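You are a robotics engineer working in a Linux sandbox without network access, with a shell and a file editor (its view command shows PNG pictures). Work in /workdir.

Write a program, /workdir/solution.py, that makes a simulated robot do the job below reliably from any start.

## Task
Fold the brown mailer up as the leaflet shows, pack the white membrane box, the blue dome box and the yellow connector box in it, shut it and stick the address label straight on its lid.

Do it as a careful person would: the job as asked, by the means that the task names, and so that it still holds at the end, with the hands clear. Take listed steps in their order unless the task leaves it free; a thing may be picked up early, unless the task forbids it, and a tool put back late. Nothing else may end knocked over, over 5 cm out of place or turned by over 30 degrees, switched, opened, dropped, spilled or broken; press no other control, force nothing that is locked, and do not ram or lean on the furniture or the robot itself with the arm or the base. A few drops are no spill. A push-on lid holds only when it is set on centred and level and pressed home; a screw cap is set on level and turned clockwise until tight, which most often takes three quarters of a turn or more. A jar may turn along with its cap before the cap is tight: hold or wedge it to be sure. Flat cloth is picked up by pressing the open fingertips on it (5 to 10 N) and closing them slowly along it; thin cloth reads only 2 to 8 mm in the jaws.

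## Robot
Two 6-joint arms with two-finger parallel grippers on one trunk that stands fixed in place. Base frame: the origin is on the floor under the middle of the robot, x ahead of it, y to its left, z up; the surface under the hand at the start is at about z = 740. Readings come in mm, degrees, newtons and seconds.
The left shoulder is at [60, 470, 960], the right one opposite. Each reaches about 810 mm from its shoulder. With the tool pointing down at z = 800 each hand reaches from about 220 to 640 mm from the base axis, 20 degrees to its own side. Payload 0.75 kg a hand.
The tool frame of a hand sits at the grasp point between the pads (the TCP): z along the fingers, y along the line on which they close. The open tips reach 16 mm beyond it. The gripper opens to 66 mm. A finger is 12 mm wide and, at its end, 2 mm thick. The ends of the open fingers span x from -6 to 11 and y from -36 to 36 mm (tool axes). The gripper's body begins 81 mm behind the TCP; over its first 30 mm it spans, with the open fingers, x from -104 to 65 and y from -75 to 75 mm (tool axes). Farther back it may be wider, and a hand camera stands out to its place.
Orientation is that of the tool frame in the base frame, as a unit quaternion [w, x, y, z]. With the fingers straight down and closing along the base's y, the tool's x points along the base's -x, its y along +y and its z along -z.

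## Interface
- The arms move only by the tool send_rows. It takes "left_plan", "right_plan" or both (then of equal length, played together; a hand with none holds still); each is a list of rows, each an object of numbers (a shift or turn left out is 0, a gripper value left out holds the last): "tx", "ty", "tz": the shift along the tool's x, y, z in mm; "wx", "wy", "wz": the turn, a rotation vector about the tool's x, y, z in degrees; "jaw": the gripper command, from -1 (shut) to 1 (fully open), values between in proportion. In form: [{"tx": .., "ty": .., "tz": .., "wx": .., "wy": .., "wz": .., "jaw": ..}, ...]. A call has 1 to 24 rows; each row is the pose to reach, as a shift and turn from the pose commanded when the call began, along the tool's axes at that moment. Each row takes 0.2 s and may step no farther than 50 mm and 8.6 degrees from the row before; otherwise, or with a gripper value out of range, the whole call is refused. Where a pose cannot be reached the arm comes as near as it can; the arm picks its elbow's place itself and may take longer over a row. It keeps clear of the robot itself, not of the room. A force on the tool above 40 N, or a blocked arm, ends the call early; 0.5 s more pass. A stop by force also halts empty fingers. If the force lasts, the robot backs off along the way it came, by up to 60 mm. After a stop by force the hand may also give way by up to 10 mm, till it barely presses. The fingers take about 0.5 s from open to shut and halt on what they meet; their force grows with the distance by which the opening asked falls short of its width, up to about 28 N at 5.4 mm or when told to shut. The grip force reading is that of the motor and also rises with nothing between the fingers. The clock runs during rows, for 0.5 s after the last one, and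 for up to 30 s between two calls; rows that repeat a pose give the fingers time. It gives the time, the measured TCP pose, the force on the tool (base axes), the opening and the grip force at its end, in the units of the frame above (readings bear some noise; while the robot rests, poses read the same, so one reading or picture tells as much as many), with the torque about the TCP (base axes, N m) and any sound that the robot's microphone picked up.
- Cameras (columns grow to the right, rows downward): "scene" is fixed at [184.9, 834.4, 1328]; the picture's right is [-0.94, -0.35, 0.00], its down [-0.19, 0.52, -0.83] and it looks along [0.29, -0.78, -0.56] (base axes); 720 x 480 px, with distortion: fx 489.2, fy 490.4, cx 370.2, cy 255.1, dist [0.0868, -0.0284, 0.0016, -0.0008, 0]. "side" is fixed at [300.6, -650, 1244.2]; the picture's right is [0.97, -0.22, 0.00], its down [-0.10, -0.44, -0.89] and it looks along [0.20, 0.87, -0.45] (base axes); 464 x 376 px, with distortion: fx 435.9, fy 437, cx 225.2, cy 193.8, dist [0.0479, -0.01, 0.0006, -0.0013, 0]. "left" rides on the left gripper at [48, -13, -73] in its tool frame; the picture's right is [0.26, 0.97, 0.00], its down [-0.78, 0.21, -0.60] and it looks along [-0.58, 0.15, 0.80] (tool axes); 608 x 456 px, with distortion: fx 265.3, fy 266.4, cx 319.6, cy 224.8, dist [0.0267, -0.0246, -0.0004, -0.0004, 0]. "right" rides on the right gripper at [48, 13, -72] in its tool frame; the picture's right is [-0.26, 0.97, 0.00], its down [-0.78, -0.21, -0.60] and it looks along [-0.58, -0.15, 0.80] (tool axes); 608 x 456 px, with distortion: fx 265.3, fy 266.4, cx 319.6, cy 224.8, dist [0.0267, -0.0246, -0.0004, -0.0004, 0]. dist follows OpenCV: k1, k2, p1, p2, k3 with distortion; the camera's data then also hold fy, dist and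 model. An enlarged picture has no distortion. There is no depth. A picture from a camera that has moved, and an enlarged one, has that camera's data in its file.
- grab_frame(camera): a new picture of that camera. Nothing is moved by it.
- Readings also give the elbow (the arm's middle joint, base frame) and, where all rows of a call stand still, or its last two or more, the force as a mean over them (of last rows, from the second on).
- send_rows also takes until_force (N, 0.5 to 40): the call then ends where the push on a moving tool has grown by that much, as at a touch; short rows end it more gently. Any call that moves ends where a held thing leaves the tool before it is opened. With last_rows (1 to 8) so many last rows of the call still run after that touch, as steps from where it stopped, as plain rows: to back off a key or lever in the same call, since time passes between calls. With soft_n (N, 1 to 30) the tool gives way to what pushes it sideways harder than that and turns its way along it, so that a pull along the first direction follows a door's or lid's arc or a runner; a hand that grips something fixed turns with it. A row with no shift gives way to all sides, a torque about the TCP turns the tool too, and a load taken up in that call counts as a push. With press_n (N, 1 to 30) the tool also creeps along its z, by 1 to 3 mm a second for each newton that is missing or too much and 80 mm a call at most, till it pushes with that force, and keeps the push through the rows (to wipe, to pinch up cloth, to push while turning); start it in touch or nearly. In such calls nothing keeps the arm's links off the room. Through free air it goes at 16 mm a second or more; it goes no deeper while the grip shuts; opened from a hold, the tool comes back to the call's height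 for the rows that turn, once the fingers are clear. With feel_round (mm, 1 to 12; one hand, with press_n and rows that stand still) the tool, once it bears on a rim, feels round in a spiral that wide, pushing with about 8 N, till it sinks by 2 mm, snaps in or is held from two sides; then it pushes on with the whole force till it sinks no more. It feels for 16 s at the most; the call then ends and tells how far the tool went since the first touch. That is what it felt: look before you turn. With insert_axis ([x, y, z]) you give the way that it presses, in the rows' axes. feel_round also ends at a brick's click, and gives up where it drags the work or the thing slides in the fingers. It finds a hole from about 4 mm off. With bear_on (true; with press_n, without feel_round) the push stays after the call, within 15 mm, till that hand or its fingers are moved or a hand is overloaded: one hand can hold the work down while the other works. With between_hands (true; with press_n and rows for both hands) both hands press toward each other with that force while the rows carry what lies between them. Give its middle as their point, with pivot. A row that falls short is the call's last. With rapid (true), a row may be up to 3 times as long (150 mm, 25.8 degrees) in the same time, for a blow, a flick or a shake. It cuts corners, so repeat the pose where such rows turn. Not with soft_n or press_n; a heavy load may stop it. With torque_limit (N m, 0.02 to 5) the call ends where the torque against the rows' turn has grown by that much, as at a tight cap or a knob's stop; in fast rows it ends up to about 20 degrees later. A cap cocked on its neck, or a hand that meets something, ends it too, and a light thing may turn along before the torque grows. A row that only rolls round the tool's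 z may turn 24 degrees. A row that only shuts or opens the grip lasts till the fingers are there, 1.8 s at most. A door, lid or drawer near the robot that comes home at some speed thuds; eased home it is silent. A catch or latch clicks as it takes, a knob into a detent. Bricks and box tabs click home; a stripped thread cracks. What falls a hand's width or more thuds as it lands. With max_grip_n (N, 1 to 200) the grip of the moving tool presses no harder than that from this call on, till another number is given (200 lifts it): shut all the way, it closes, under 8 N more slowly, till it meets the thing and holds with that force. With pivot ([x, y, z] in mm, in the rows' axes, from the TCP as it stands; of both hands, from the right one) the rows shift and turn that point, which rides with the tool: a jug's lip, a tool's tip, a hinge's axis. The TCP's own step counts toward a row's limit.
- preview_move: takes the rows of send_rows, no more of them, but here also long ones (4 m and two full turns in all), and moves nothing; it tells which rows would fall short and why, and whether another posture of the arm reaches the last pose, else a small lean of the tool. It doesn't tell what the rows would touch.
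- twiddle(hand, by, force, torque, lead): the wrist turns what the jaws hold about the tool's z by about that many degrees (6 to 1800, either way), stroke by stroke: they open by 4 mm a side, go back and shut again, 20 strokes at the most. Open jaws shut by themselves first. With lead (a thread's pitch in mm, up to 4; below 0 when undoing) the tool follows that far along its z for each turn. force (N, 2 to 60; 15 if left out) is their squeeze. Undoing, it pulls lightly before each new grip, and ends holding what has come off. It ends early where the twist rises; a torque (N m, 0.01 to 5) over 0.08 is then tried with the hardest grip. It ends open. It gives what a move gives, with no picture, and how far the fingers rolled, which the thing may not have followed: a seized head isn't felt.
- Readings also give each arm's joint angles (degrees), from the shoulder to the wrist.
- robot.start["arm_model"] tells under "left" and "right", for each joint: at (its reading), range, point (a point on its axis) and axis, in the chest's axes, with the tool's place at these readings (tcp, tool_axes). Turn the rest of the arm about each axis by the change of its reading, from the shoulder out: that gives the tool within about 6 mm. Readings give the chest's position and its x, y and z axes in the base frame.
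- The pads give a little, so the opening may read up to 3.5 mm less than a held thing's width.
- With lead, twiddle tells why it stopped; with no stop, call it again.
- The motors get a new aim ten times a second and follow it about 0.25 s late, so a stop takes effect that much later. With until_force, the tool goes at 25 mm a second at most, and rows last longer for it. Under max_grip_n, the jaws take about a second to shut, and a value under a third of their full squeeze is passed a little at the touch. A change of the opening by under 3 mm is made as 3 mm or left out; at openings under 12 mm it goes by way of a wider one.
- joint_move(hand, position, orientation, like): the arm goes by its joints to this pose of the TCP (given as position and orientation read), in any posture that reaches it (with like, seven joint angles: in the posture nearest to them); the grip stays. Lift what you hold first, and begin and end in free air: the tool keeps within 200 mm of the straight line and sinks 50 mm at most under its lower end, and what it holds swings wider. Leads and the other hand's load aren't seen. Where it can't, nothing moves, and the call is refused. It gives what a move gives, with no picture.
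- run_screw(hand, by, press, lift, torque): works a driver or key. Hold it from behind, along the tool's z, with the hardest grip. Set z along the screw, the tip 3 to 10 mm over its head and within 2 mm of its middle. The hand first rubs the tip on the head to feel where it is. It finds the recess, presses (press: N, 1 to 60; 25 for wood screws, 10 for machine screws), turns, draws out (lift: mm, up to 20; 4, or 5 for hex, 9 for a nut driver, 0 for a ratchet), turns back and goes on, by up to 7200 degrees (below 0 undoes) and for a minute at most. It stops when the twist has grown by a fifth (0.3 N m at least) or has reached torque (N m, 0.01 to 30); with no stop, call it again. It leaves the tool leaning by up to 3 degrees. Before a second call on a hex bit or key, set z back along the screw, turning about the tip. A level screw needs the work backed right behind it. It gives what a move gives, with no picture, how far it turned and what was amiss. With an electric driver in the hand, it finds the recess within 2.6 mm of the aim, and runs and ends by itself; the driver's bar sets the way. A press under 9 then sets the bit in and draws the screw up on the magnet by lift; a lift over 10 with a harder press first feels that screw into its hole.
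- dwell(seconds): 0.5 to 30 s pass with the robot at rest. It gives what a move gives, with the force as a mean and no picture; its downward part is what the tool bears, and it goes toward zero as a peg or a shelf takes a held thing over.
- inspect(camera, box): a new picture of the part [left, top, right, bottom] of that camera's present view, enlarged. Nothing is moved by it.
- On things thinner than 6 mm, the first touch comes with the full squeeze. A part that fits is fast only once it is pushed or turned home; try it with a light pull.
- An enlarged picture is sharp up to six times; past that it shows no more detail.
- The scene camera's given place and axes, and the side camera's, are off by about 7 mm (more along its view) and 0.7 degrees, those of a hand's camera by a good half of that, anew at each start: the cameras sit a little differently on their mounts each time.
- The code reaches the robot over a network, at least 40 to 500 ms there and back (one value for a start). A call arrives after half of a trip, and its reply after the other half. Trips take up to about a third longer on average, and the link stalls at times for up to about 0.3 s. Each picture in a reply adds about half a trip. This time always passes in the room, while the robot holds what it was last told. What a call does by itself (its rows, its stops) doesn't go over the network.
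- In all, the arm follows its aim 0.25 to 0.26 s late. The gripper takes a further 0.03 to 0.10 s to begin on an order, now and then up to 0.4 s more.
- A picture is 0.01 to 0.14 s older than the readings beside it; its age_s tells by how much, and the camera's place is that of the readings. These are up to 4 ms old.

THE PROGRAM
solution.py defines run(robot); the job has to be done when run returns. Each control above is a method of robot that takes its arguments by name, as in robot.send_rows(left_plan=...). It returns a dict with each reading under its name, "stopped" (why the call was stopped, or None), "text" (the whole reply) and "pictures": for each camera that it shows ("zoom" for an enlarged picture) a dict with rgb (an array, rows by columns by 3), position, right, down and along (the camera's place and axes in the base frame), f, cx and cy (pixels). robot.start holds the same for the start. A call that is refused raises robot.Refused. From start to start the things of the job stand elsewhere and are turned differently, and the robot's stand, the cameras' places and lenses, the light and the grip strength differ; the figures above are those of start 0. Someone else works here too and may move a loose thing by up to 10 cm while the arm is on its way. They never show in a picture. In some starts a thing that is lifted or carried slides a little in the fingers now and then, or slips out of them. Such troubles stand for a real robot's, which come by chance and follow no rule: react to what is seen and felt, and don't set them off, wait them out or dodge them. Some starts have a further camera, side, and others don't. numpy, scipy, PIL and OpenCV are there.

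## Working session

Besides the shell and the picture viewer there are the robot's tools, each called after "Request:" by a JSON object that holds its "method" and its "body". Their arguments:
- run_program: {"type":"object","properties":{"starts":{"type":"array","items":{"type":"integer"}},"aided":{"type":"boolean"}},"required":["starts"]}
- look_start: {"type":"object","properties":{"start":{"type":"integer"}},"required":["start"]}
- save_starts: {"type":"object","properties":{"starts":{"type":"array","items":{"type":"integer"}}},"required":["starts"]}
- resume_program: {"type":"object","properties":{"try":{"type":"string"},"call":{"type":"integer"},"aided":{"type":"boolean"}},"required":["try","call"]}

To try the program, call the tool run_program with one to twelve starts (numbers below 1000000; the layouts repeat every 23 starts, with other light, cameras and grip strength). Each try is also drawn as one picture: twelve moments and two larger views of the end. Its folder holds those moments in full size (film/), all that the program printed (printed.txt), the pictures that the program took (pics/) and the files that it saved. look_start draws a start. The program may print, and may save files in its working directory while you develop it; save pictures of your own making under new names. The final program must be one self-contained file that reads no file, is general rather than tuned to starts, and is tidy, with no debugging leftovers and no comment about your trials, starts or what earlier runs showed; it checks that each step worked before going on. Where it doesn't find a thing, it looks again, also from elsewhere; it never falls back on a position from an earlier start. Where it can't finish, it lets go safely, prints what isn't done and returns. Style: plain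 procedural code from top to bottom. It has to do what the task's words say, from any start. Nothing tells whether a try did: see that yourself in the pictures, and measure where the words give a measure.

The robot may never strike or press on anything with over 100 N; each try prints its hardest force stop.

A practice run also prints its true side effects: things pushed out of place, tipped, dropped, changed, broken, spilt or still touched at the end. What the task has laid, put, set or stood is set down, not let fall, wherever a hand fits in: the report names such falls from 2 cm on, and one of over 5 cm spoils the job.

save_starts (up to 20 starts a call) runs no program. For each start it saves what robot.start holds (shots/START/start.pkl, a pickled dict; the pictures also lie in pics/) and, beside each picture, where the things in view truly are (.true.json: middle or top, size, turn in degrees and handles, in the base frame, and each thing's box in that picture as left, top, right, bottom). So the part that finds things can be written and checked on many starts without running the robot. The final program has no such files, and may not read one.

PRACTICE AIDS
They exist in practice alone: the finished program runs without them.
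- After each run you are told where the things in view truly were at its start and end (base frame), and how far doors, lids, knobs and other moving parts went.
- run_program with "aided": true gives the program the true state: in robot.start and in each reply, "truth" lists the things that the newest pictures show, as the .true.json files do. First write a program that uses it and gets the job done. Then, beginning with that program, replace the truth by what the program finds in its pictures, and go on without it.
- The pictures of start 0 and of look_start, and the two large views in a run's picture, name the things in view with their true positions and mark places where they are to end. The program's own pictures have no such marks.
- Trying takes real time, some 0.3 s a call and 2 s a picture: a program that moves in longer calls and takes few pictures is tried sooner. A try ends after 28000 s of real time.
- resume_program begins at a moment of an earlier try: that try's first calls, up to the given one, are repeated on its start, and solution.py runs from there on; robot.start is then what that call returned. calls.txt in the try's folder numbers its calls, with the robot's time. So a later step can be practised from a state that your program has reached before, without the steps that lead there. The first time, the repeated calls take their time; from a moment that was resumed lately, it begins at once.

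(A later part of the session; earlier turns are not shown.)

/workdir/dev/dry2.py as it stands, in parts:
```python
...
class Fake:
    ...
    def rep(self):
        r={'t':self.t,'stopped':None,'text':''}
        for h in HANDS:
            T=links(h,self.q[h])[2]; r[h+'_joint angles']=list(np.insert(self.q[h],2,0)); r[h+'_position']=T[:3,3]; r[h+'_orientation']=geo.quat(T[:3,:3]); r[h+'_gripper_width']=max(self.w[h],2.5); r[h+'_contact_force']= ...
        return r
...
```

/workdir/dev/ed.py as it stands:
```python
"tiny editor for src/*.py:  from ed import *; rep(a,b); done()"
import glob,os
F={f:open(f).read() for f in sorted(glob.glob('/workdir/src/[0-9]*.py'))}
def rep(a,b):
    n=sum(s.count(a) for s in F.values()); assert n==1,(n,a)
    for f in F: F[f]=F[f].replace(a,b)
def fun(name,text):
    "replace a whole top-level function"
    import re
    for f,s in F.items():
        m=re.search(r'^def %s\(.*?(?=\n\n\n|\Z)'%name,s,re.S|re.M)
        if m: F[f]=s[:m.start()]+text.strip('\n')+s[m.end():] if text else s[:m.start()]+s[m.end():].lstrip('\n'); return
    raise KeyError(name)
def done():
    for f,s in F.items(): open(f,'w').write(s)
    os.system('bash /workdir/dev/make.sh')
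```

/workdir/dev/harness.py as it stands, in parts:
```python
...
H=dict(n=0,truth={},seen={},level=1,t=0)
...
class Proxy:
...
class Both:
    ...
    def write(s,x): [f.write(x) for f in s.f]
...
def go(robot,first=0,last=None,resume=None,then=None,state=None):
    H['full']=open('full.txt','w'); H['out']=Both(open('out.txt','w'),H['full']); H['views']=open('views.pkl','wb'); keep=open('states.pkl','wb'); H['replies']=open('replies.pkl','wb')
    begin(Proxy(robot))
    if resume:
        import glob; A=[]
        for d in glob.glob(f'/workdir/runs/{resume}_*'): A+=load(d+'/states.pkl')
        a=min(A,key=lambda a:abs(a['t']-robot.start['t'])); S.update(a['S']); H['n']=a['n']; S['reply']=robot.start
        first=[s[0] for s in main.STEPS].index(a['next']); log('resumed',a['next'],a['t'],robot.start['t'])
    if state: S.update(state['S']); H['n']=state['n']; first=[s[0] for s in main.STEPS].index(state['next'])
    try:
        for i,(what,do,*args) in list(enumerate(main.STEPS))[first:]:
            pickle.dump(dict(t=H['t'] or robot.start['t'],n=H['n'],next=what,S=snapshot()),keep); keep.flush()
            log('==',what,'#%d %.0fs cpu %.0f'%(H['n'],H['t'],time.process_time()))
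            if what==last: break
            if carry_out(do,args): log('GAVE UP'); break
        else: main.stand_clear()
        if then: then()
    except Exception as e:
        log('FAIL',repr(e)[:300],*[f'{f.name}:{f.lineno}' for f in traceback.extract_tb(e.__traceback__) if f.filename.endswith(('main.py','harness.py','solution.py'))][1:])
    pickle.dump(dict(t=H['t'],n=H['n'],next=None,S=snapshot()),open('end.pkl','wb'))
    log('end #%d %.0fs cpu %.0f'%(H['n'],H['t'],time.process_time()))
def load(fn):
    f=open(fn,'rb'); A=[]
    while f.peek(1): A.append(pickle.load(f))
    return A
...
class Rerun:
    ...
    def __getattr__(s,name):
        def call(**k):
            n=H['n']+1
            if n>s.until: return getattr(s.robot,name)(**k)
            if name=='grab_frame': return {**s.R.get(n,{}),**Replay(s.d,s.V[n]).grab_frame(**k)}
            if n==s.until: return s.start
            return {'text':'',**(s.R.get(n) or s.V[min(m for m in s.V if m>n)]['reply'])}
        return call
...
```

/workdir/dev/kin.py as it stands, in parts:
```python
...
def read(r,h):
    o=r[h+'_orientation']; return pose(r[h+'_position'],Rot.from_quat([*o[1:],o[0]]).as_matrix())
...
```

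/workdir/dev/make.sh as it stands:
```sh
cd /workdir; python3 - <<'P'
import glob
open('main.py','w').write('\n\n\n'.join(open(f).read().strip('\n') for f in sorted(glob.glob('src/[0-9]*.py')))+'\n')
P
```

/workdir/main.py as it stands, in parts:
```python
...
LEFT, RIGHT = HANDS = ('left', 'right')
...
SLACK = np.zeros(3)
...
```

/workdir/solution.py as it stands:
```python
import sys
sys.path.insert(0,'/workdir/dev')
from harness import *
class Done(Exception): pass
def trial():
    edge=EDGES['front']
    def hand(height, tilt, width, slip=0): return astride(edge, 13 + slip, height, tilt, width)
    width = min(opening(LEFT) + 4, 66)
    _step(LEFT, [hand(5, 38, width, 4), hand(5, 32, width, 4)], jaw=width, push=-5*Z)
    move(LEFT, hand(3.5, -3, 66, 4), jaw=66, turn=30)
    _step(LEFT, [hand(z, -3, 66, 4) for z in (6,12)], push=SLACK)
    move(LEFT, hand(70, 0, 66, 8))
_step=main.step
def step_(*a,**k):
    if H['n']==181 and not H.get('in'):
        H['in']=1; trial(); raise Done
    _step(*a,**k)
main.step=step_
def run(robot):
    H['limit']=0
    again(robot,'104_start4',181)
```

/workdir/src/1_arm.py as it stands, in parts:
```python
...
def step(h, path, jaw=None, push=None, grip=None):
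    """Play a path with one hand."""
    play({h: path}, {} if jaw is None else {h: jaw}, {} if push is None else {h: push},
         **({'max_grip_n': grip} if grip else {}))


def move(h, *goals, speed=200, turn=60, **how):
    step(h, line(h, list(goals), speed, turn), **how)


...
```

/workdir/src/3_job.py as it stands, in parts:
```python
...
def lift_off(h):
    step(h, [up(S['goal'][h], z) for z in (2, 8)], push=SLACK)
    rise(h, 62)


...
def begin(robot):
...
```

```bash
cd /workdir; sed -n 471,930p src/3_job.py
```

```text
                break
            swing(h, at(h, (170, -20, 110), body, jaw), jaw=0)
            fold_ear(h, wall)
            move(h, at(h, (170, -10, 110), body, jaw))
            stay(h, jaw=66)
            look({name: before}, {name: 55})
        else:
            raise Trouble(f'the {name} does not stay in')


def crease_side(h):
    """Break the creases of a side wall, the one at its top most of all."""
    def hand(outer, top, inner, out, off=0):
        angles = {f'{h} outer': outer, f'{h} top': top, f'{h} inner': inner}
        return on(h, f'{h} inner', angles, (149 + out, -8, off), (1, -.2, 0), -Z)

    steady_for(h)
    inward = force(-SIDE[h], 0, 0)
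    T = at(h, (203, -8, 4), (.2, -.2, 1), X, 33)
    swing(h, up(T, 90), jaw=66, grip=200)
    move(h, T)
    move(h, hand(0, 0, 82, 10), jaw=0, speed=18)
    if opening(h) < 1:
        raise Trouble(f'the {h} hand missed the side flap')
    move(h, hand(20, 0, 65, 12), hand(45, 0, 42, 12), hand(70, 0, 18, 12), hand(86, 0, 0, 12), speed=50, push=1.5 * inward)
    move(h, hand(76, 0, 0, 12, -34), jaw=50, push=SLACK, speed=60)
    move(h, hand(76, 0, 0, -9.5, -34), speed=50)
    move(h, hand(76, 0, 0, -9.5, -10), hand(80, 0, 0, -9.5), jaw=14, speed=40, push=inward)
    pinch(h, 'side wall')
    move(h, hand(72, 15, 0, -9.8), hand(60, 30, 0, -8.8), hand(40, 56, 0, -6.8), speed=50, push=-2 * inward - 2 * Z)
    move(h, hand(25, 74, 0, -5.8), hand(12, 88, 0, -4.8), hand(4, 97, 0, -3.8), speed=50, push=-3 * Z)
    wait(3)
    move(h, hand(30, 68, 0, -4), hand(55, 42, 0, -4), hand(86, 12, 0, -4), speed=70, push=1.5 * inward)
    wait(2)
    S['angles'].update({f'{h} outer': 48, f'{h} top': 40, f'{h} inner': 15})
    move(h, hand(70, 22, 0, -4), hand(48, 40, 0, -4), push=SLACK, speed=80)
    move(h, hand(48, 40, 0, 2, 3), jaw=40, speed=20)
    move(h, hand(48, 40, 0, 70, 3))


def right_walls():
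    """Nudge the back wall upright by its lid, and turn the front wall upright."""
    def hand(*p):
        return at(LEFT, p, (.4, -.2, 1), X)

    def behind(angle):
        return hand(*spot('back', {'back': angle}, (65, 220, -7)))

    swing(LEFT, hand(130, 0, 215), jaw=0)
    move(LEFT, hand(120, 115, 215), hand(65, 115, 205), behind(70))
    move(LEFT, behind(78), behind(85), behind(91), speed=120)
    move(LEFT, hand(65, 70, 215), hand(150, 0, 215))
    move(RIGHT, pose(S['goal'][RIGHT][:3, 3], front_hold(RIGHT, 5, 1)[:3, :3]))
    S['angles'].update(back=89, front=89)


def lock_side(h):
    """Roll a side wall over the ears between the open fingers, then squeeze it and push its tab home."""
    def fork(outer, inner, k=1):
        d = np.subtract(outer, inner)
        middle = np.add(outer, inner) / 2
        return at(h, (middle[0], -8 * k, middle[1]), (-d[1] / norm(d), -.08 - .16 * k, d[0] / norm(d)), (d[0], 0, d[1]))

    def squeeze(height, width=10):
        return fork((95, height), (95 - width, height))

    creases = [f'{h} {name}' for name in ('outer', 'top', 'inner')]
    for _ in range(3):
        T = fork((183, 52), (173, 55), 0)
        move(h, up(T, 70), jaw=10, grip=200)
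        look()
        T = fork((183, 52), (173, 55), 0)
        move(h, T, fork((148, 52), (138, 55), 0), speed=100)
        for outer, inner, k in (((148, 32), (102, 53), 0), ((118, 36), (72, 58), 0), ((96, 38), (58, 54), .2),
                                ((96, 35), (63, 46), .6), ((96, 33), (70, 38), 1), ((96, 33), (77, 35), 1)):
            move(h, fork(outer, inner, k), jaw=norm(np.subtract(outer, inner)), push=force(-SIDE[h], 0, 0), speed=30, turn=25)
        move(h, squeeze(19, 27), jaw=27, speed=25)
        step(h, [squeeze(20, 22), squeeze(22, 17), squeeze(24, 13), squeeze(25), squeeze(26)], jaw=9, push=SLACK)
        stay(h, 3, jaw=0)
        step(h, [squeeze(z) for z in (26, 24, 22)], jaw=0, push=-24 * Z)
        step(h, [squeeze(z) for z in (21, 19.5, 18)], jaw=0, push=-27 * Z)
        step(h, [tip(h)] * 2, jaw=0, push=SLACK)
        stay(h, 1, jaw=40)
        S['angles'].update(dict.fromkeys(creases, 90))
        rise(h, 100, jaw=66)
        look(dict(zip(creases, (55, 50, 60))))
        if S['angles'][f'{h} outer'] > 78:
            return
    raise Trouble(f'the {h} side wall does not lock')


def clamp(h, y=-28):
    """Hold the mailer down by a locked side wall."""
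    if S['holder'] == h:
        return
    swing(h, at(h, (100, y - 5, 125), (0, -.35, 1), X), jaw=36, grip=200)
    look()
    T = at(h, (90, y, 36), (0, -.35, 1), X)
    move(h, up(T, 45), T, speed=120)
    pinch(h, 'side wall')
    stay(h, push=-15 * Z)
    S['holder'] = h


def unclamp(h):
    S['holder'] = None
    stay(h, 1, push=SLACK)
    stay(h, jaw=36)
    rise(h, 80)


def bring(h, x, y):
    """Move the clamped mailer to where the other hand can work on it."""
    stay(h, 1, push=SLACK)
    T, S[MAILER] = flat(x, y, -90) @ inv(S[MAILER]) @ S['goal'][h], flat(x, y, -90)
    move(h, T, speed=80)
    stay(h, 1, push=-15 * Z)


def left_side():
    steady_for(LEFT)
    right_walls()
    lock_side(LEFT)
    let_go(RIGHT)


def right_side():
    swing(RIGHT, at(RIGHT, (170, -20, 150), (.2, -.1, 1), X))
    clamp(LEFT, -20)
    bring(LEFT, 366, 103)
    lock_side(RIGHT)


# ---------------------------------------------------------------- the lid

def beside(h):
    return at(h, (150, 0, 170), (.2, 0, 1), -Y)


def fold_wing(h):
    """Twist a wing of the lid inward, then crimp it flat on the lid so that it springs back square."""
    name = f'{h} wing'

    def held(angle):
        return on(h, name, {**lid, name: angle}, (107, 155, 0), (.27, 1, 0))

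    def crimp(x, inside, outside=12):
        return on(h, 'lid', lid, (x, 156, (inside - outside) / 2), (1, 1, 0))

    S['angles'].setdefault(name, 0)
    for _ in range(4):
        swing(h, at(h, (70, -30, 180), (.2, -.15, 1), X), jaw=36)
        look({name: 0}, {name: 55})
        lid, angle = {key: S['angles'][key] for key in ('back', 'lid')}, S['angles'][name]
        if angle > 75:
            return
        swing(h, beside(h))
        if angle < 45:
            swing(h, back(held(angle), 50))
            move(h, held(angle), speed=100)
            stay(h, 3, jaw=0)
            move(h, *map(held, np.linspace(angle, 105, 5)[1:]))
            wait(2)
            move(h, held(80), held(58))
            stay(h, jaw=24)
            move(h, back(held(58), 45))
        S['angles'][name] = 91
        swing(h, back(crimp(125, 23), 30), jaw=35)
        move(h, crimp(125, 23))
        for x, inside, outside in ((85, 23, 12), (68, 21, 12), (60, 14, 8)):
            move(h, crimp(x, inside, outside), jaw=inside + outside, speed=40, push=force(-SIDE[h], 0, 0))
        step(h, [crimp(60, 5, 2)] * 4, jaw=4, push=SLACK)
        move(h, crimp(70, 23), jaw=35, speed=30)
        move(h, back(crimp(110, 23), 30))
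    raise Trouble(f'the {name} does not stay folded')


def right_wing():
    clamp(LEFT, -20)
    fold_wing(RIGHT)
    swing(RIGHT, at(RIGHT, (130, -40, 150), (0, -.35, 1), X))
    unclamp(LEFT)


def left_wing():
    swing(LEFT, at(LEFT, (150, -20, 170), (.2, -.15, 1), X))
    clamp(RIGHT)
    bring(RIGHT, 368, 60)
    fold_wing(LEFT)


def fold_tuck():
    """Fold the tuck flap forward while leaning the lid back, out of the way of the packing."""
    def held(lid, tuck, out=14):
        return on(LEFT, 'tuck', {'back': wall, 'lid': lid, 'tuck': tuck}, (40, 191 + out, 0), (.2, 1, 0))

    swing(LEFT, up(beside(LEFT), 70), jaw=44)
    clamp(RIGHT)
    bring(RIGHT, 364, 110)
    for _ in range(3):
        look({'lid': 0, 'tuck': 15})
        wall, lid, tuck = (S['angles'][name] for name in ('back', 'lid', 'tuck'))
        if lid < -25 and tuck > 45:
            unclamp(RIGHT)
            move(RIGHT, at(RIGHT, (220, -40, 150), (0, -.35, 1), X))
            return
        move(LEFT, held(lid, tuck / 2, 65), jaw=44)
        move(LEFT, held(lid, tuck / 2), speed=100)
        stay(LEFT, 3, jaw=0)
        S['angles'].update(lid=-36, tuck=60)
        move(LEFT, held(-14, 25), held(-30, 50), turn=40, speed=60, push=force(0, 1.5, -2))
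        move(LEFT, held(-48, 80), held(-66, 110), turn=40, speed=60)
        wait(4)
        move(LEFT, held(-50, 85), held(-36, 60), push=SLACK)
        stay(LEFT, jaw=30)
        move(LEFT, held(-36, 60, 70), up(beside(LEFT), 70))
    raise Trouble('the tuck flap does not stay folded')


def pack(name, x, z, jaw):
    """Set a box down in the mailer, x from its middle and at the height z."""
    def hand(x, y, z):
        return at(LEFT, (-x, y, z), Z, jaw)

    for _ in range(4):
        pick(name)
        rise(LEFT, 28)
        swing(LEFT, hand(-190, -10, 34))
        look()
        if holds(name):
            move(LEFT, hand(-180, -15, 80), hand(x, -15, 80), hand(x, 4, 66), speed=150)
        if holds(name):
            move(LEFT, hand(x, 4, z + 4.5), speed=50)
            stay(LEFT, 3, jaw=SHAPES[name]['width'] + 10)
            move(LEFT, hand(x, 4, 68), hand(x, -10, 85), speed=120)
        S['taken'].clear()
        packed = locate(name, [snap(LEFT)], TABLE + z, S[MAILER]) and inside(name)
        move(LEFT, hand(-200, -10, 90))
        if packed:
            return
        find(name, TABLE)
        if inside(name):
            return
    raise Trouble(f'the {name} does not get into the mailer')


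def inside(name):
    return (abs(inv(S[MAILER]) @ S[name])[:2, 3] < (70, 35)).all()


def tuck_in():
    """Bend the tuck flap in between the fingers and carry the lid forward until the flap is behind the front wall.

    The flap is bent no farther than need be: its spring is what keeps the lid shut.
    """
    def crimp(y, inside, outside, tilt):
        return on(LEFT, 'lid', lid, (35, y, inside), (.2, 1, tilt), Z, (inside + outside) / 2)

    def ridge(angle):
        angles = {'back': 90, 'lid': angle, 'tuck': 118}
        a = spot('lid', angles, (33, 191 - np.interp(angle, (-30, 40), (16, 28)), -1.5))
        d = spot('tuck', angles, (33, 217, -1.5)) - a
        return at(LEFT, a + d / 2, (.2, unit(d)[2], -unit(d)[1]), d), norm(d)

    swing(LEFT, up(beside(LEFT), 60), grip=200)
    clamp(RIGHT)
    look()
    lid = {name: S['angles'][name] for name in ('back', 'lid')}
    move(LEFT, back(crimp(228, 8, 28, .55), 25), crimp(228, 8, 28, .55), jaw=36)
    for y, inside, outside, tilt in ((211, 20, 18, .45), (194, 25, 18, .3), (179, 25, 16, .2)):
        move(LEFT, crimp(y, inside, outside, tilt), jaw=inside + outside, speed=40, push=force(0, -1, -2))
    for angle in (-20, 0):
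        T, width = ridge(angle)
        move(LEFT, T, jaw=width, speed=30, push=-4 * Z)
    unclamp(RIGHT)
    move(RIGHT, at(RIGHT, (190, -40, 150), (0, -.35, 1), X))
    S['angles'].update(lid=75, tuck=95)
    for part in ((15, 30), (45, 58), (66, 72)):
        move(LEFT, *[ridge(angle)[0] for angle in part], speed=40, turn=35, push=-2 * Z)
    move(LEFT, on_lid(74, 25, 33), jaw=33, speed=30, turn=30)
    move(LEFT, on_lid(77, 8), jaw=36, speed=30, turn=30)


def on_lid(angle, tilt=0, width=36):
    p = spot('lid', {'back': 90, 'lid': angle}, (30, 163, -1.5))
    return at(LEFT, p, (.1, -sin(tilt), cos(tilt)), -Y, -width / 2)


def check_lid():
    swing(LEFT, at(LEFT, (220, 0, 90), (.4, 0, 1), -Y), jaw=66)
    look({'lid': 55}, {'lid': 75})
    if S['angles']['lid'] < 82:
        raise Trouble('the lid springs open')


def shut():
    if S['angles']['lid'] < 10:
        tuck_in()
    elif S['angles']['lid'] > 64:
        swing(LEFT, up(on_lid(70), 60), on_lid(70), jaw=36)
    else:
        raise Trouble('the tuck flap has missed the front wall')
    move(LEFT, on_lid(82), on_lid(91), speed=30, turn=30)
    stay(LEFT, 3, push=-18 * Z)
    S['angles'].update(lid=90, tuck=90)
    wait(3)
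    lift_off(LEFT)
    check_lid()


# ---------------------------------------------------------------- the label

def nip(slope):
    """The right hand's pose on the free corner of a label; the steeper, the farther it keeps from the trunk."""
    body = toward(.7 * slope - 30) * cos(slope) + Z * sin(slope)
    return tool(RIGHT, (27, -13.5, .3), body, Z) @ pose(R=rot(z=-6))


def take_label():
    """Peel the label off its feeder, and give the hand's pose in the label's frame."""
    swing(RIGHT, overhead(RIGHT), jaw=66)
    swing(RIGHT, vantage(RIGHT, S[LABEL][:3, 3], 0, 60, 190))
    if not locate(LABEL, [snap(RIGHT)], FEEDER, S[LABEL]):
        find(LABEL, FEEDER)
    swing(RIGHT, up(S[LABEL] @ nip(50), 90), jaw=26, grip=200)
    for slope in (22, 32, 40, 48, 56):
        above, before, there, lifted, free = (S[LABEL] @ pose(p) @ nip(slope) for p in (
            (20, -4, 40), (20, -4, slope / 4), (0, 0, 0), (-3, -4, 15), (-10, -10, 55)))
        if possible(RIGHT, [pose((-6, 0, -5)) @ T for T in (above, before, there, free)]):
            break
    move(RIGHT, above, before)
    move(RIGHT, there, speed=40)
    step(RIGHT, [up(there, z) for z in (1, 2, 4, 4)], jaw=0)
    S['taken'][RIGHT] = up(there, 4)
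    move(RIGHT, lifted, speed=20)
    move(RIGHT, free, speed=30)
    rise(RIGHT, 40)
    return tool(RIGHT, nip(slope)[:3, 3], nip(slope)[:3, 2] * (-1, -1, 0), Z)


def on_label(x, y):
    return at(LEFT, (-22 - x, y, 52), Z, -X)


def lay_label():
    """Set the label's far end on the lid, lower the rest, and hold it down while the right hand lets go."""
    def holder(slope, z=0):
        return S[MAILER] @ pose((22 - 38, 0, 51 + z), rot(y=-slope)) @ pose((38, 0, 0)) @ grip

    grip = take_label()
    swing(RIGHT, holder(24, 85))
    swing(LEFT, at(LEFT, (90, 0, 150), (.45, 0, 1), -X), jaw=66)
    look()
    move(RIGHT, holder(24, 24))
    found = fit([snap(LEFT)], LABEL, tip(RIGHT) @ inv(grip), {}, (8, 8, 2, 4, 6, 15), {}, (30, 20, 12, 6, 4, 3))
    if found['share'] < .6:
        raise Trouble('the label is not in the hand')
    grip = inv(found['pose']) @ tip(RIGHT)
    move(RIGHT, holder(28, 10), speed=40, turn=30)
    move(RIGHT, *[pose(holder(slope)[:3, 3], holder(28)[:3, :3]) for slope in (28, 20, 12, 5)], speed=20)
    bear(LEFT, on_label(-18, 0), 7, 20)
    S['taken'].clear()
    T, away = up(S['goal'][RIGHT], 4), S['goal'][RIGHT][:3, 2] * (-1, -1, 0)
    move(RIGHT, T, jaw=12, speed=10)
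    move(RIGHT, pose(28 * away) @ T, speed=20)
    move(RIGHT, pose(100 * away + 50 * Z) @ T)
    lift_off(LEFT)


def press_label():
    """Press the label's corners down, and see that it lies straight and the lid is still shut."""
    for y in (12, -12):
        bear(LEFT, on_label(0, y), 8, 52)
        lift_off(LEFT)
    check_lid()
    if not (locate(LABEL, [snap(LEFT)], TABLE + 51, S[MAILER]) and inside(LABEL)):
        raise Trouble('the label is not on the lid')
    if abs(wrap(heading(S[LABEL][:, 0]) - heading(S[MAILER][:, 0]), 180)) > 5:
        raise Trouble('the label is askew')


# ---------------------------------------------------------------- the job

STEPS = [('find the things', take_stock),
         ('make room', clear_table),
         ('lay the blank ready', lay_ready),
         ('raise its edges', raise_edges),
         ('fold the back wall up', back_wall),
         ('fold the front wall up and the right ears in', fold_ears, RIGHT),
         ('crease the right side', crease_side, RIGHT),
         ('fold the left ears in', fold_ears, LEFT),
         ('crease the left side', crease_side, LEFT),
         ('lock the left side', left_side),
         ('lock the right side', right_side),
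         ('fold the right wing', right_wing),
         ('fold the left wing', left_wing),
         ('fold the tuck flap', fold_tuck),
         ('pack the blue box', pack, BLUE, -24, 3, X),
         ('pack the yellow box', pack, YELLOW, 26, 3, X),
         ('pack the white box', pack, WHITE, 0, 19, -Y),
         ('shut the lid', shut),
         ('lay the label on the lid', lay_label),
         ('press it on', press_label)]


def begin(robot):
    S.clear()
    S.update(robot=robot, reply=robot.start, adrift=set(HANDS), command={}, grey={}, angles={},
             holder=None, taken={})
    for key, size in (('offset', 6), ('mount', 6), ('bloom', 1), ('way', 6), ('push', 3)):
        S[key] = {h: np.zeros(size) for h in HANDS}
    S['goal'] = {h: tip(h) for h in HANDS}
    S['camera'] = {h: inv(tip(h)) @ stated(robot.start['pictures'][h]) for h in HANDS}


def stand_clear():
    """Put back what is carried, let go of the mailer and lift both hands away."""
    for h in sorted(HANDS, key=lambda h: h == S['holder']):
        with suppress(Trouble):
            if h in S['taken']:
                rise(h, max(S['taken'][h][2, 3] + 90 - S['goal'][h][2, 3], 0))
                swing(h, up(S['taken'][h], 90))
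                move(h, S['taken'][h], speed=60)
        with suppress(Trouble):
            stay(h, 1, push=SLACK)
            move(h, back(S['goal'][h], 5), jaw=opening(h) + 20, speed=10, grip=200)
            move(h, back(S['goal'][h], 50), speed=100)
            rise(h, max(TABLE + 230 - S['goal'][h][2, 3], 0))
        with suppress(Trouble):
            swing(h, overhead(h, 330, 330), jaw=66)
    S.update(holder=None, taken={})


def carry_out(do, arguments):
    """Do a step, starting it afresh after trouble; give the trouble that remains, if any."""
    for attempt in range(3):
        try:
            if attempt and do is not take_stock:
                look_afresh()
            return do(*arguments)
        except Trouble as error:
            trouble = error
            stand_clear()
    return trouble


def run(robot):
    begin(robot)
    for number, (_, do, *arguments) in enumerate(STEPS):
        trouble = carry_out(do, arguments)
        if trouble:
            print(f'Gave up: {trouble}. Not done:', ', '.join(what for what, *_ in STEPS[number:]))
            return
    stand_clear()
```

```bash
cd /workdir; python3 - <<'P'
s=open('dev/harness.py').read()
s=s.replace("    begin(Proxy(robot))\n","    with suppress(KeyError): begin(Proxy(robot))\n")
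open('dev/harness.py','w').write(s)
P
grep -n -A22 "^#17[0-9] " runs/104_start4/full.txt | sed -n 1,40p | cut -c1-200
```

```text
148:#170 213 prise:969>send:206 l159,-19,72 e-1,1,2 w66/0 
149:#171 214 prise:951>send:206 l168,-20,72 e-0,-0,2 w66/0 
150:#173 prise:952 LOOK 0.96/207 was -1.1,-22.2,1.2 is -0.0,-0.7,-0.1 ri=50+1
151:#174 216 prise:951>send:206 l-30,-70,72 e-0,-1,2 w66/0 
152:#176 prise:952 LOOK 0.97/312 was -0.0,-0.7,-0.1 is 0.9,1.4,-0.2 front=0-2
153:#177 218 prise:959>send:206 l-32,-70,6 e-2,-2,-2 w66/0 
154:#178 219 prise:960>send:206 l-28,-66,2 e2,3,0 w66/0 
155:#179 220 stay:755>send:206 l-29,-68,1 e1,1,-1 w65/0 F2,-2,14 
156-#180 226 prise:962>send:206 l-30,-70,1 e0,-2,-2 w58/14 F-0,-1,14 352,252,741,-95,0
157-#181 229 prise:965>send:206 l-31,-59,17 e-1,-6,-7 w44/0 F-7,1,12 360,251,742,-96,0 front=15
158-#182 230 prise:967>send:206 l-31,-53,20 e-1,-1,-2 w48/0 371,253,751,-95,6
159-#183 231 prise:968>send:206 l-31,-64,18 e-1,0,-1 w66/0 366,252,778,-95,30
160-#184 232 prise:969>send:206 l-31,-59,70 e-1,1,0 w66/0 367,253,838,-95,36
161-#185 233 prise:951>send:206 l-31,-68,71 e-1,1,1 w66/0 359,253,839,-95,36
162-#187 prise:952 LOST 0.27/61 was -4.1,0.4,-0.2 is -4.1,0.4,-0.2 front=15-17
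163-#187 TROUBLE the mailer is not where it should be raise_edges:1042 seize:979 prise:952 look:715
164-#188 237 stay:755>send:206 l-31,-68,71 e-1,0,1 w66/0 358,253,839,-95,37
165-#189 238 stand_clear:1569>send:206 l-29,-67,78 e1,1,3 w66/0 359,252,846,-95,37
166-#190 240 stand_clear:1570>send:206 l-29,-66,128 e1,2,3 w66/0 360,250,896,-95,37
167-#191 241 rise:759>send:206 l-32,-69,232 e-2,-0,2 w66/0 358,254,1000,-95,37
168-#192 242 stand_clear:1573>send:206 l-75,-28,309 e1,1,-1 w66/0 365,406,1076,0,36
169-#193 243 stay:755>send:206 r389,53,277 e-3,0,1 w66/0 365,406,1077,0,36
170-#194 244 stand_clear:1569>send:206 r393,54,282 e-1,1,1 w66/0 
171-#195 246 stand_clear:1570>send:206 r418,59,324 e-2,2,1 w66/0 
172-#196 246 rise:759>send:206 r419,59,323 e-2,2,0 w66/0 
173-#197 248 stand_clear:1573>send:206 r579,31,309 e-2,0,-1 w66/0 366,406,1077,0,36
174-#198 250 look_afresh:723>send:206 l-162,-104,305 e-1,0,5 w66/0 344,432,1070,-65,33
175-#199 251 look_afresh:723>send:206 r291,-2,310 e0,-3,-0 w66/0 343,431,1069,-65,33
176-#201 carry_out:1582 LOST 0.22/123 was 11.9,-177.6,-30.2 is 11.9,-177.6,-30.2 front=15-17 li=40-0 ri=~51
177-#202 257 look_afresh:723>send:206 l-190,-23,300 e0,3,0 w66/0 422,417,1066,-90,33
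```

Request:
{"method": "resume_program", "body": {"try": "104_start4", "call": 181, "aided": true}}

```text
start 4: the program ran to its end; ended at 229 s after 0 calls; force stops 0; side effects: pk box is still touched; picture: runs/107_start4/film.png
truly, at the start (base frame, mm): brown mailer middle [382.0, 11.0, 741.0], turned -66.0 degrees; white membrane box middle [633.0, 263.0, 748.0], turned 50.0 degrees; brown mailer inside top [385.0, 13.0, 743.0], turned -66.0 degrees; blue dome box middle [294.0, 272.0, 748.0], turned -74.0 degrees; yellow connector box middle [500.0, 274.0, 748.0], turned 67.0 degrees; address label middle [296.0, -261.0, 815.0], turned -85.0 degrees; brown mailer front wall middle [315.0, -18.0, 741.0], turned to 0.0 degrees (shut 90.0, open 0.0); brown mailer right front ear middle [361.0, -119.0, 741.0], turned to -0.0 degrees (shut 90.0, open 0.0); brown mailer right outer wall middle [429.0, -97.0, 741.0], turned to -0.0 degrees (shut 90.0, open 0.0); brown mailer right wall top middle [440.0, -122.0, 741.0], turned to 0.0 degrees (shut 90.0, open 0.0); brown mailer back wall middle [449.0, 41.0, 741.0], turned to -0.0 degrees (shut 90.0, open 0.0); brown mailer left lid wing middle [474.0, 161.0, 741.0], turned to 0.0 degrees (shut 90.0, open 0.0); brown mailer right back ear middle [492.0, -61.0, 741.0], turned to 0.0 degrees (shut 90.0, open 0.0); brown mailer right inner wall middle [451.0, -147.0, 741.0], turned to 0.0 degrees (shut 90.0, open 0.0); brown mailer left inner wall middle [312.0, 170.0, 741.0], turned to 0.0 degrees (shut 90.0, open 0.0); brown mailer left back ear middle [403.0, 142.0, 741.0], turned to 0.0 degrees (shut 90.0, open 0.0)
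truly, at the end (base frame, mm): brown mailer middle [360.0, 251.0, 742.0], turned -96.0 degrees; white membrane box middle [589.0, 478.0, 748.0], turned -180.0 degrees; brown mailer inside top [364.0, 251.0, 743.0], turned -96.0 degrees; blue dome box middle [590.0, 407.0, 748.0], turned 1.0 degrees; yellow connector box middle [590.0, 353.0, 748.0], turned -179.0 degrees; address label middle [296.0, -261.0, 815.0], turned -85.0 degrees; brown mailer front wall middle [288.0, 258.0, 748.0], turned to 14.8 degrees (shut 90.0, open 0.0); brown mailer left front ear middle [301.0, 368.0, 748.0], turned to 0.7 degrees (shut 90.0, open 0.0); brown mailer left outer wall middle [372.0, 369.0, 742.0], turned to 0.2 degrees (shut 90.0, open 0.0); brown mailer left wall top middle [375.0, 396.0, 742.0], turned to 1.0 degrees (shut 90.0, open 0.0); brown mailer back wall middle [433.0, 244.0, 742.0], turned to -0.1 degrees (shut 90.0, open 0.0); brown mailer right front ear middle [278.0, 148.0, 747.0], turned to 0.3 degrees (shut 90.0, open 0.0); brown mailer left inner wall middle [377.0, 417.0, 757.0], turned to 40.0 degrees (shut 90.0, open 0.0); brown mailer left back ear middle [442.0, 354.0, 742.0], turned to 0.3 degrees (shut 90.0, open 0.0); brown mailer right outer wall middle [348.0, 134.0, 742.0], turned to 0.6 degrees (shut 90.0, open 0.0); brown mailer right wall top middle [345.0, 106.0, 742.0], turned to 1.1 degrees (shut 90.0, open 0.0)
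truly, parts that move: brown mailer front wall turns from 90 (shut) to 0 (open) degrees: 0 at the start, 0 to 14.8 on the way, 14.8 at the end; brown mailer right front ear turns from 90 (shut) to 0 (open) degrees: -0 at the start, -0 to 0.3 on the way, 0.3 at the end; brown mailer right outer wall turns from 90 (shut) to 0 (open) degrees: -0 at the start, -0 to 0.6 on the way, 0.6 at the end; brown mailer right wall top turns from 90 (shut) to 0 (open) degrees: 0 at the start, 0 to 1.1 on the way, 1.1 at the end; brown mailer back wall turns from 90 (shut) to 0 (open) degrees: -0 at the start, -0.1 to -0 on the way, -0.1 at the end; brown mailer left lid wing turns from 90 (shut) to 0 (open) degrees: 0 at the start, 0 to 0 on the way, 0 at the end; brown mailer right back ear turns from 90 (shut) to 0 (open) degrees: 0 at the start, 0 to 0.2 on the way, 0.2 at the end; brown mailer right inner wall turns from 90 (shut) to 0 (open) degrees: 0 at the start, 0 to 0 on the way, 0 at the end
```

```bash
cd /workdir; cat runs/107_start4/full.txt | cut -c1-220 | tail -30; cat runs/107_start4/printed.txt | tail
```

```text
== raise its edges #137 0s cpu 1
FAIL KeyError('left_joint angles') carry_out:1652 raise_edges:1060 prise:985 swing:288 move:278 step_:17 step:273 play:243 send:221 call:44
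end #138 0s cpu 1
```

```bash
cd /workdir; python3 - <<'P'
s=open('dev/harness.py').read()
s=s.replace("s.V[min(m for m in s.V if m>n)]['reply'])}","s.V[min(m for m in s.V if m>n)]['S']['reply'])}")
open('dev/harness.py','w').write(s)
P
mkdir -p tmp/t && cd tmp/t && cat > t.py <<'P'
import sys; sys.path[:0]=['/workdir','/workdir/dev']
import solution
from harness import *
class R:
    class Refused(Exception): pass
    start=[r for r in load('/workdir/runs/104_start4/views.pkl') if r['n']==176][0]['S']['reply']
    def send_rows(s,**k): print('real call',H['n']); return {'text':'',**s.start}
solution.run(R())
P
python3 t.py; tail -22 full.txt | cut -c1-200
```

```text
real call 181
real call 182
real call 183
real call 184
#164 214 prise:996>send:221 l168,-20,72 e-0,-0,68 w66/0 
#165 214 stay:768>send:221 l168,-20,72 e-0,-0,68 w66/0 
#166 214 prise:998>send:221 l168,-20,72 e1,-0,68 w66/0 
#167 214 prise:1001>send:221 l168,-20,72 e19,-0,51 w66/0 
#168 214 prise:1003>send:221 l168,-20,72 e9,-0,46 w66/0 
#169 214 prise:1004>send:221 l168,-20,72 e4,-0,53 w66/0 
#170 214 prise:1005>send:221 l168,-20,72 e8,-0,2 w66/0 
#171 214 prise:985>send:221 l168,-20,72 e-0,-0,2 w66/0 
#173 prise:986 LOOK 0.96/207 was -1.1,-22.2,1.2 is -0.0,-0.7,-0.1 ri=50+1
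#174 216 prise:985>send:221 l-30,-70,72 e-0,-1,2 w66/0  li=40
#176 prise:986 LOOK 0.97/312 was -0.0,-0.7,-0.1 is 0.9,1.4,-0.2 front=0-2
#177 233 prise:995>send:221 l-31,-68,71 e-1,1,62 w66/0 359,253,839,-95,36 front=15
#178 233 prise:996>send:221 l-31,-68,71 e-1,1,69 w66/0 
#179 233 stay:768>send:221 l-31,-68,71 e-1,1,69 w66/0 
#180 233 prise:998>send:221 l-31,-68,71 e-1,-0,69 w66/0 
#181 216 prise:1001>send:221 l-28,-70,72 e2,-17,47 w66/0 354,252,741,-95,0 front=0
#182 216 prise:1003>send:221 l-28,-70,72 e2,-11,49 w66/0 
#183 216 prise:1003>send:221 l-28,-70,72 e2,-6,70 w66/0 
#184 216 prise:1003>send:221 l-28,-70,72 e2,-6,61 w66/0 
#185 216 prise:1003>send:221 l-28,-70,72 e2,-10,2 w66/0 
FAIL Done() carry_out:1652 raise_edges:1062 seize:1015 prise:1003 step_:16
end #185 216s cpu 3
```

Request:
{"method": "resume_program", "body": {"try": "104_start4", "call": 181, "aided": true}}

```text
start 4: the program ran to its end; ended at 237 s after 4 calls; force stops 0; side effects: none; picture: runs/108_start4/film.png
truly, at the start (base frame, mm): brown mailer middle [382.0, 11.0, 741.0], turned -66.0 degrees; white membrane box middle [633.0, 263.0, 748.0], turned 50.0 degrees; brown mailer inside top [385.0, 13.0, 743.0], turned -66.0 degrees; blue dome box middle [294.0, 272.0, 748.0], turned -74.0 degrees; yellow connector box middle [500.0, 274.0, 748.0], turned 67.0 degrees; address label middle [296.0, -261.0, 815.0], turned -85.0 degrees; brown mailer front wall middle [315.0, -18.0, 741.0], turned to 0.0 degrees (shut 90.0, open 0.0); brown mailer right front ear middle [361.0, -119.0, 741.0], turned to -0.0 degrees (shut 90.0, open 0.0); brown mailer right outer wall middle [429.0, -97.0, 741.0], turned to -0.0 degrees (shut 90.0, open 0.0); brown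 mailer right wall top middle [440.0, -122.0, 741.0], turned to 0.0 degrees (shut 90.0, open 0.0); brown mailer back wall middle [449.0, 41.0, 741.0], turned to -0.0 degrees (shut 90.0, open 0.0); brown mailer left lid wing middle [474.0, 161.0, 741.0], turned to 0.0 degrees (shut 90.0, open 0.0); brown mailer right back ear middle [492.0, -61.0, 741.0], turned to 0.0 degrees (shut 90.0, open 0.0); brown mailer right inner wall middle [451.0, -147.0, 741.0], turned to 0.0 degrees (shut 90.0, open 0.0); brown mailer left inner wall middle [312.0, 170.0, 741.0], turned to 0.0 degrees (shut 90.0, open 0.0); brown mailer left back ear middle [403.0, 142.0, 741.0], turned to 0.0 degrees (shut 90.0, open 0.0)
truly, at the end (base frame, mm): brown mailer middle [372.0, 253.0, 742.0], turned -95.0 degrees; white membrane box middle [589.0, 478.0, 748.0], turned -180.0 degrees; brown mailer inside top [376.0, 253.0, 743.0], turned -95.0 degrees; blue dome box middle [590.0, 407.0, 748.0], turned 1.0 degrees; yellow connector box middle [590.0, 353.0, 748.0], turned -179.0 degrees; address label middle [296.0, -261.0, 815.0], turned -85.0 degrees; brown mailer front wall middle [300.0, 259.0, 748.0], turned to 14.9 degrees (shut 90.0, open 0.0); brown mailer left front ear middle [310.0, 369.0, 748.0], turned to 0.7 degrees (shut 90.0, open 0.0); brown mailer left outer wall middle [381.0, 371.0, 742.0], turned to 0.5 degrees (shut 90.0, open 0.0); brown mailer right front ear middle [292.0, 149.0, 748.0], turned to 0.3 degrees (shut 90.0, open 0.0); brown mailer left wall top middle [383.0, 399.0, 742.0], turned to 1.0 degrees (shut 90.0, open 0.0); brown mailer left inner wall middle [385.0, 420.0, 758.0], turned to 40.0 degrees (shut 90.0, open 0.0); brown mailer back wall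 middle [445.0, 247.0, 742.0], turned to -0.0 degrees (shut 90.0, open 0.0); brown mailer right outer wall middle [362.0, 136.0, 742.0], turned to 0.6 degrees (shut 90.0, open 0.0); brown mailer left back ear middle [452.0, 358.0, 742.0], turned to 0.3 degrees (shut 90.0, open 0.0); brown mailer right wall top middle [360.0, 108.0, 742.0], turned to 1.1 degrees (shut 90.0, open 0.0)
truly, parts that move: brown mailer front wall turns from 90 (shut) to 0 (open) degrees: 0 at the start, 0 to 14.9 on the way, 14.9 at the end; brown mailer right front ear turns from 90 (shut) to 0 (open) degrees: -0 at the start, -0 to 0.3 on the way, 0.3 at the end; brown mailer right outer wall turns from 90 (shut) to 0 (open) degrees: -0 at the start, -0 to 0.6 on the way, 0.6 at the end; brown mailer right wall top turns from 90 (shut) to 0 (open) degrees: 0 at the start, 0 to 1.1 on the way, 1.1 at the end; brown mailer back wall turns from 90 (shut) to 0 (open) degrees: -0 at the start, -0.1 to -0 on the way, -0 at the end; brown mailer left lid wing turns from 90 (shut) to 0 (open) degrees: 0 at the start, 0 to 0 on the way, 0 at the end; brown mailer right back ear turns from 90 (shut) to 0 (open) degrees: 0 at the start, 0 to 0.2 on the way, 0.2 at the end; brown mailer right inner wall turns from 90 (shut) to 0 (open) degrees: 0 at the start, 0 to 49.5 on the way, 49.5 at the end
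```

```bash
cd /workdir; d=$(ls -d runs/* | tail -1); tail -8 $d/full.txt | cut -c1-220
```

```text
#180 233 prise:998>send:221 l-31,-68,71 e-1,-0,69 w66/0 
#181 229 prise:1001>send:221 l-31,-59,17 e-1,-6,-7 w44/0 F-7,2,12 360,251,742,-96,0
#182 233 prise:1003>send:221 l-31,-53,15 e-1,-1,-2 w48/0 370,252,743,-95,2
#183 234 prise:1003>send:221 l-32,-66,1 e-2,-2,-1 w66/0 372,253,742,-95,0
#184 236 prise:1003>send:221 l-29,-63,12 e1,2,2 w66/0 
#185 237 prise:1003>send:221 l-29,-60,71 e1,0,1 w66/0 
FAIL Done() carry_out:1652 raise_edges:1062 seize:1015 prise:1003 step_:16
end #185 237s cpu 3
```

```bash
cd /workdir; cp solution.py tmp/sol_variant.py; python3 - <<'P'
s=open('solution.py').read()
a=s.index("    _step(LEFT, [hand(5, 38"); b=s.index("    move(LEFT, hand(70")
s=s[:a]+"""    _step(LEFT, [hand(7, 38, width, 4), hand(9, 32, width, 4)], jaw=width, push=SLACK)
    move(LEFT, hand(16, 5, 66, 4), jaw=66, turn=40)
"""+s[b:]
open('solution.py','w').write(s)
P
```

```text
(no output)
```

Request:
{"method": "resume_program", "body": {"try": "104_start4", "call": 181, "aided": true}}

```text
start 4: the program ran to its end; ended at 235 s after 3 calls; force stops 0; side effects: pk box is still touched; picture: runs/109_start4/film.png
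truly, at the start (base frame, mm): brown mailer middle [382.0, 11.0, 741.0], turned -66.0 degrees; white membrane box middle [633.0, 263.0, 748.0], turned 50.0 degrees; brown mailer inside top [385.0, 13.0, 743.0], turned -66.0 degrees; blue dome box middle [294.0, 272.0, 748.0], turned -74.0 degrees; yellow connector box middle [500.0, 274.0, 748.0], turned 67.0 degrees; address label middle [296.0, -261.0, 815.0], turned -85.0 degrees; brown mailer front wall middle [315.0, -18.0, 741.0], turned to 0.0 degrees (shut 90.0, open 0.0); brown mailer right front ear middle [361.0, -119.0, 741.0], turned to -0.0 degrees (shut 90.0, open 0.0); brown mailer right outer wall middle [429.0, -97.0, 741.0], turned to -0.0 degrees (shut 90.0, open 0.0); brown mailer right wall top middle [440.0, -122.0, 741.0], turned to 0.0 degrees (shut 90.0, open 0.0); brown mailer back wall middle [449.0, 41.0, 741.0], turned to -0.0 degrees (shut 90.0, open 0.0); brown mailer left lid wing middle [474.0, 161.0, 741.0], turned to 0.0 degrees (shut 90.0, open 0.0); brown mailer right back ear middle [492.0, -61.0, 741.0], turned to 0.0 degrees (shut 90.0, open 0.0); brown mailer right inner wall middle [451.0, -147.0, 741.0], turned to 0.0 degrees (shut 90.0, open 0.0); brown mailer left inner wall middle [312.0, 170.0, 741.0], turned to 0.0 degrees (shut 90.0, open 0.0); brown mailer left back ear middle [403.0, 142.0, 741.0], turned to 0.0 degrees (shut 90.0, open 0.0)
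truly, at the end (base frame, mm): brown mailer middle [367.0, 253.0, 838.0], turned -95.0 degrees; white membrane box middle [589.0, 478.0, 748.0], turned -180.0 degrees; brown mailer inside top [369.0, 253.0, 842.0], turned -95.0 degrees; blue dome box middle [590.0, 407.0, 748.0], turned 1.0 degrees; yellow connector box middle [590.0, 353.0, 748.0], turned -179.0 degrees; address label middle [296.0, -261.0, 815.0], turned -85.0 degrees; brown mailer front wall middle [306.0, 259.0, 801.0], turned to 14.8 degrees (shut 90.0, open 0.0); brown mailer left front ear middle [316.0, 369.0, 802.0], turned to 0.7 degrees (shut 90.0, open 0.0); brown mailer left outer wall middle [377.0, 371.0, 839.0], turned to 0.2 degrees (shut 90.0, open 0.0); brown mailer right front ear middle [297.0, 149.0, 801.0], turned to 0.3 degrees (shut 90.0, open 0.0); brown mailer back wall middle [426.0, 248.0, 881.0], turned to -0.1 degrees (shut 90.0, open 0.0); brown mailer left inner wall middle [372.0, 420.0, 852.0], turned to 40.0 degrees (shut 90.0, open 0.0); brown mailer right outer wall middle [357.0, 136.0, 838.0], turned to 0.4 degrees (shut 90.0, open 0.0); brown mailer left back ear middle [434.0, 358.0, 881.0], turned to 0.3 degrees (shut 90.0, open 0.0); brown mailer right wall top middle [354.0, 108.0, 838.0], turned to 1.1 degrees (shut 90.0, open 0.0); brown mailer right back ear middle [415.0, 138.0, 880.0], turned to 0.2 degrees (shut 90.0, open 0.0)
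truly, parts that move: brown mailer front wall turns from 90 (shut) to 0 (open) degrees: 0 at the start, 0 to 14.8 on the way, 14.8 at the end; brown mailer right front ear turns from 90 (shut) to 0 (open) degrees: -0 at the start, -0 to 0.3 on the way, 0.3 at the end; brown mailer right outer wall turns from 90 (shut) to 0 (open) degrees: -0 at the start, -0 to 0.6 on the way, 0.4 at the end; brown mailer right wall top turns from 90 (shut) to 0 (open) degrees: 0 at the start, 0 to 1.1 on the way, 1.1 at the end; brown mailer back wall turns from 90 (shut) to 0 (open) degrees: -0 at the start, -0.1 to -0 on the way, -0.1 at the end; brown mailer left lid wing turns from 90 (shut) to 0 (open) degrees: 0 at the start, 0 to 0 on the way, 0 at the end; brown mailer right back ear turns from 90 (shut) to 0 (open) degrees: 0 at the start, 0 to 0.2 on the way, 0.2 at the end; brown mailer right inner wall turns from 90 (shut) to 0 (open) degrees: 0 at the start, 0 to 0 on the way, 0 at the end
```

```bash
cd /workdir; d=$(ls -d runs/* | tail -1); tail -6 $d/full.txt | cut -c1-220
```

```text
#181 229 prise:1001>send:221 l-31,-59,17 e-1,-6,-7 w44/0 F-7,2,12 360,251,742,-96,0
#182 233 prise:1003>send:221 l-32,-53,20 e-2,-1,-1 w48/1 371,254,750,-95,5
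#183 234 prise:1003>send:221 l-30,-65,18 e-0,-1,-0 w66/0 365,252,779,-95,30
#184 235 prise:1003>send:221 l-31,-60,70 e-1,1,0 w66/0 367,253,838,-95,36
FAIL Done() carry_out:1652 raise_edges:1062 seize:1015 prise:1003 step_:15
end #184 235s cpu 3
```

```bash
cd /workdir; cd dev; cat > /tmp/e.py <<'P'
from ed import *
rep("""        step(LEFT, [hand(7, 38, width, 4), hand(9, 32, width, 4)], jaw=width, push=SLACK)
        move(LEFT, hand(16, 5, 66, 4), jaw=66, turn=40)
        move(LEFT, hand(70, 0, 66, 8))
""","""        step(LEFT, [hand(5, 38, width, 4), hand(5, 32, width, 4)], jaw=width, push=-5 * Z)
        move(LEFT, hand(3.5, -3, 66, 4), jaw=66, turn=30)  # a finger that is lifted aslant may hook the card
        lift_off(LEFT)
""")
done()
P
PYTHONPATH=. python3 /tmp/e.py; cd ..; ls -d runs/104_* | tr '\n' ' '; python3 dev/dry2.py "[15]" 1 30 | tail -20
cat > solution.py <<'P'
import sys
sys.path.insert(0,'/workdir/dev')
from harness import *
def run(robot):
    H['limit']=850
    go(robot)
P
cp solution.py dev/batch.py
```

```text
runs/104_start1 runs/104_start10 runs/104_start11 runs/104_start13 runs/104_start14 runs/104_start15 runs/104_start17 runs/104_start2 runs/104_start3 runs/104_start4 runs/104_start7 runs/104_start9 15 | pinch:803>send:221 | right d405-platform 21
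15 | bring:1328>send:221 | right d405-platform 20
15 | bring:1329>send:221 | right d405-platform 20
15 | fold_tuck:1419>send:221 | right d405-platform 20
15 | fold_tuck:1420>send:221 | right d405-platform 20
15 | fold_tuck:1421>send:221 | right d405-platform 20
15 | fold_tuck:1423>send:221 | right d405-platform 20
15 | fold_tuck:1424>send:221 | right d405-platform 20
15 | fold_tuck:1426>send:221 | right d405-platform 20
15 | fold_tuck:1427>send:221 | right d405-platform 20
15 | fold_tuck:1428>send:221 | right d405-platform 20
15 | unclamp:1319>send:221 | right d405-platform 20
15 | unclamp:1320>send:221 | right d405-platform 20
15 | pack:1443>send:221 | left rail-tuck 8
15 | pack:1445>send:221 | left rail-tuck 7
15 | clamp:1313>send:221 | right d405-platform 22
15 | tuck_in:1481>send:221 | right d405-platform 22
15 | tuck_in:1483>send:221 | right d405-platform 22
15 | tuck_in:1486>send:221 | right d405-platform 22
15 time 675
```

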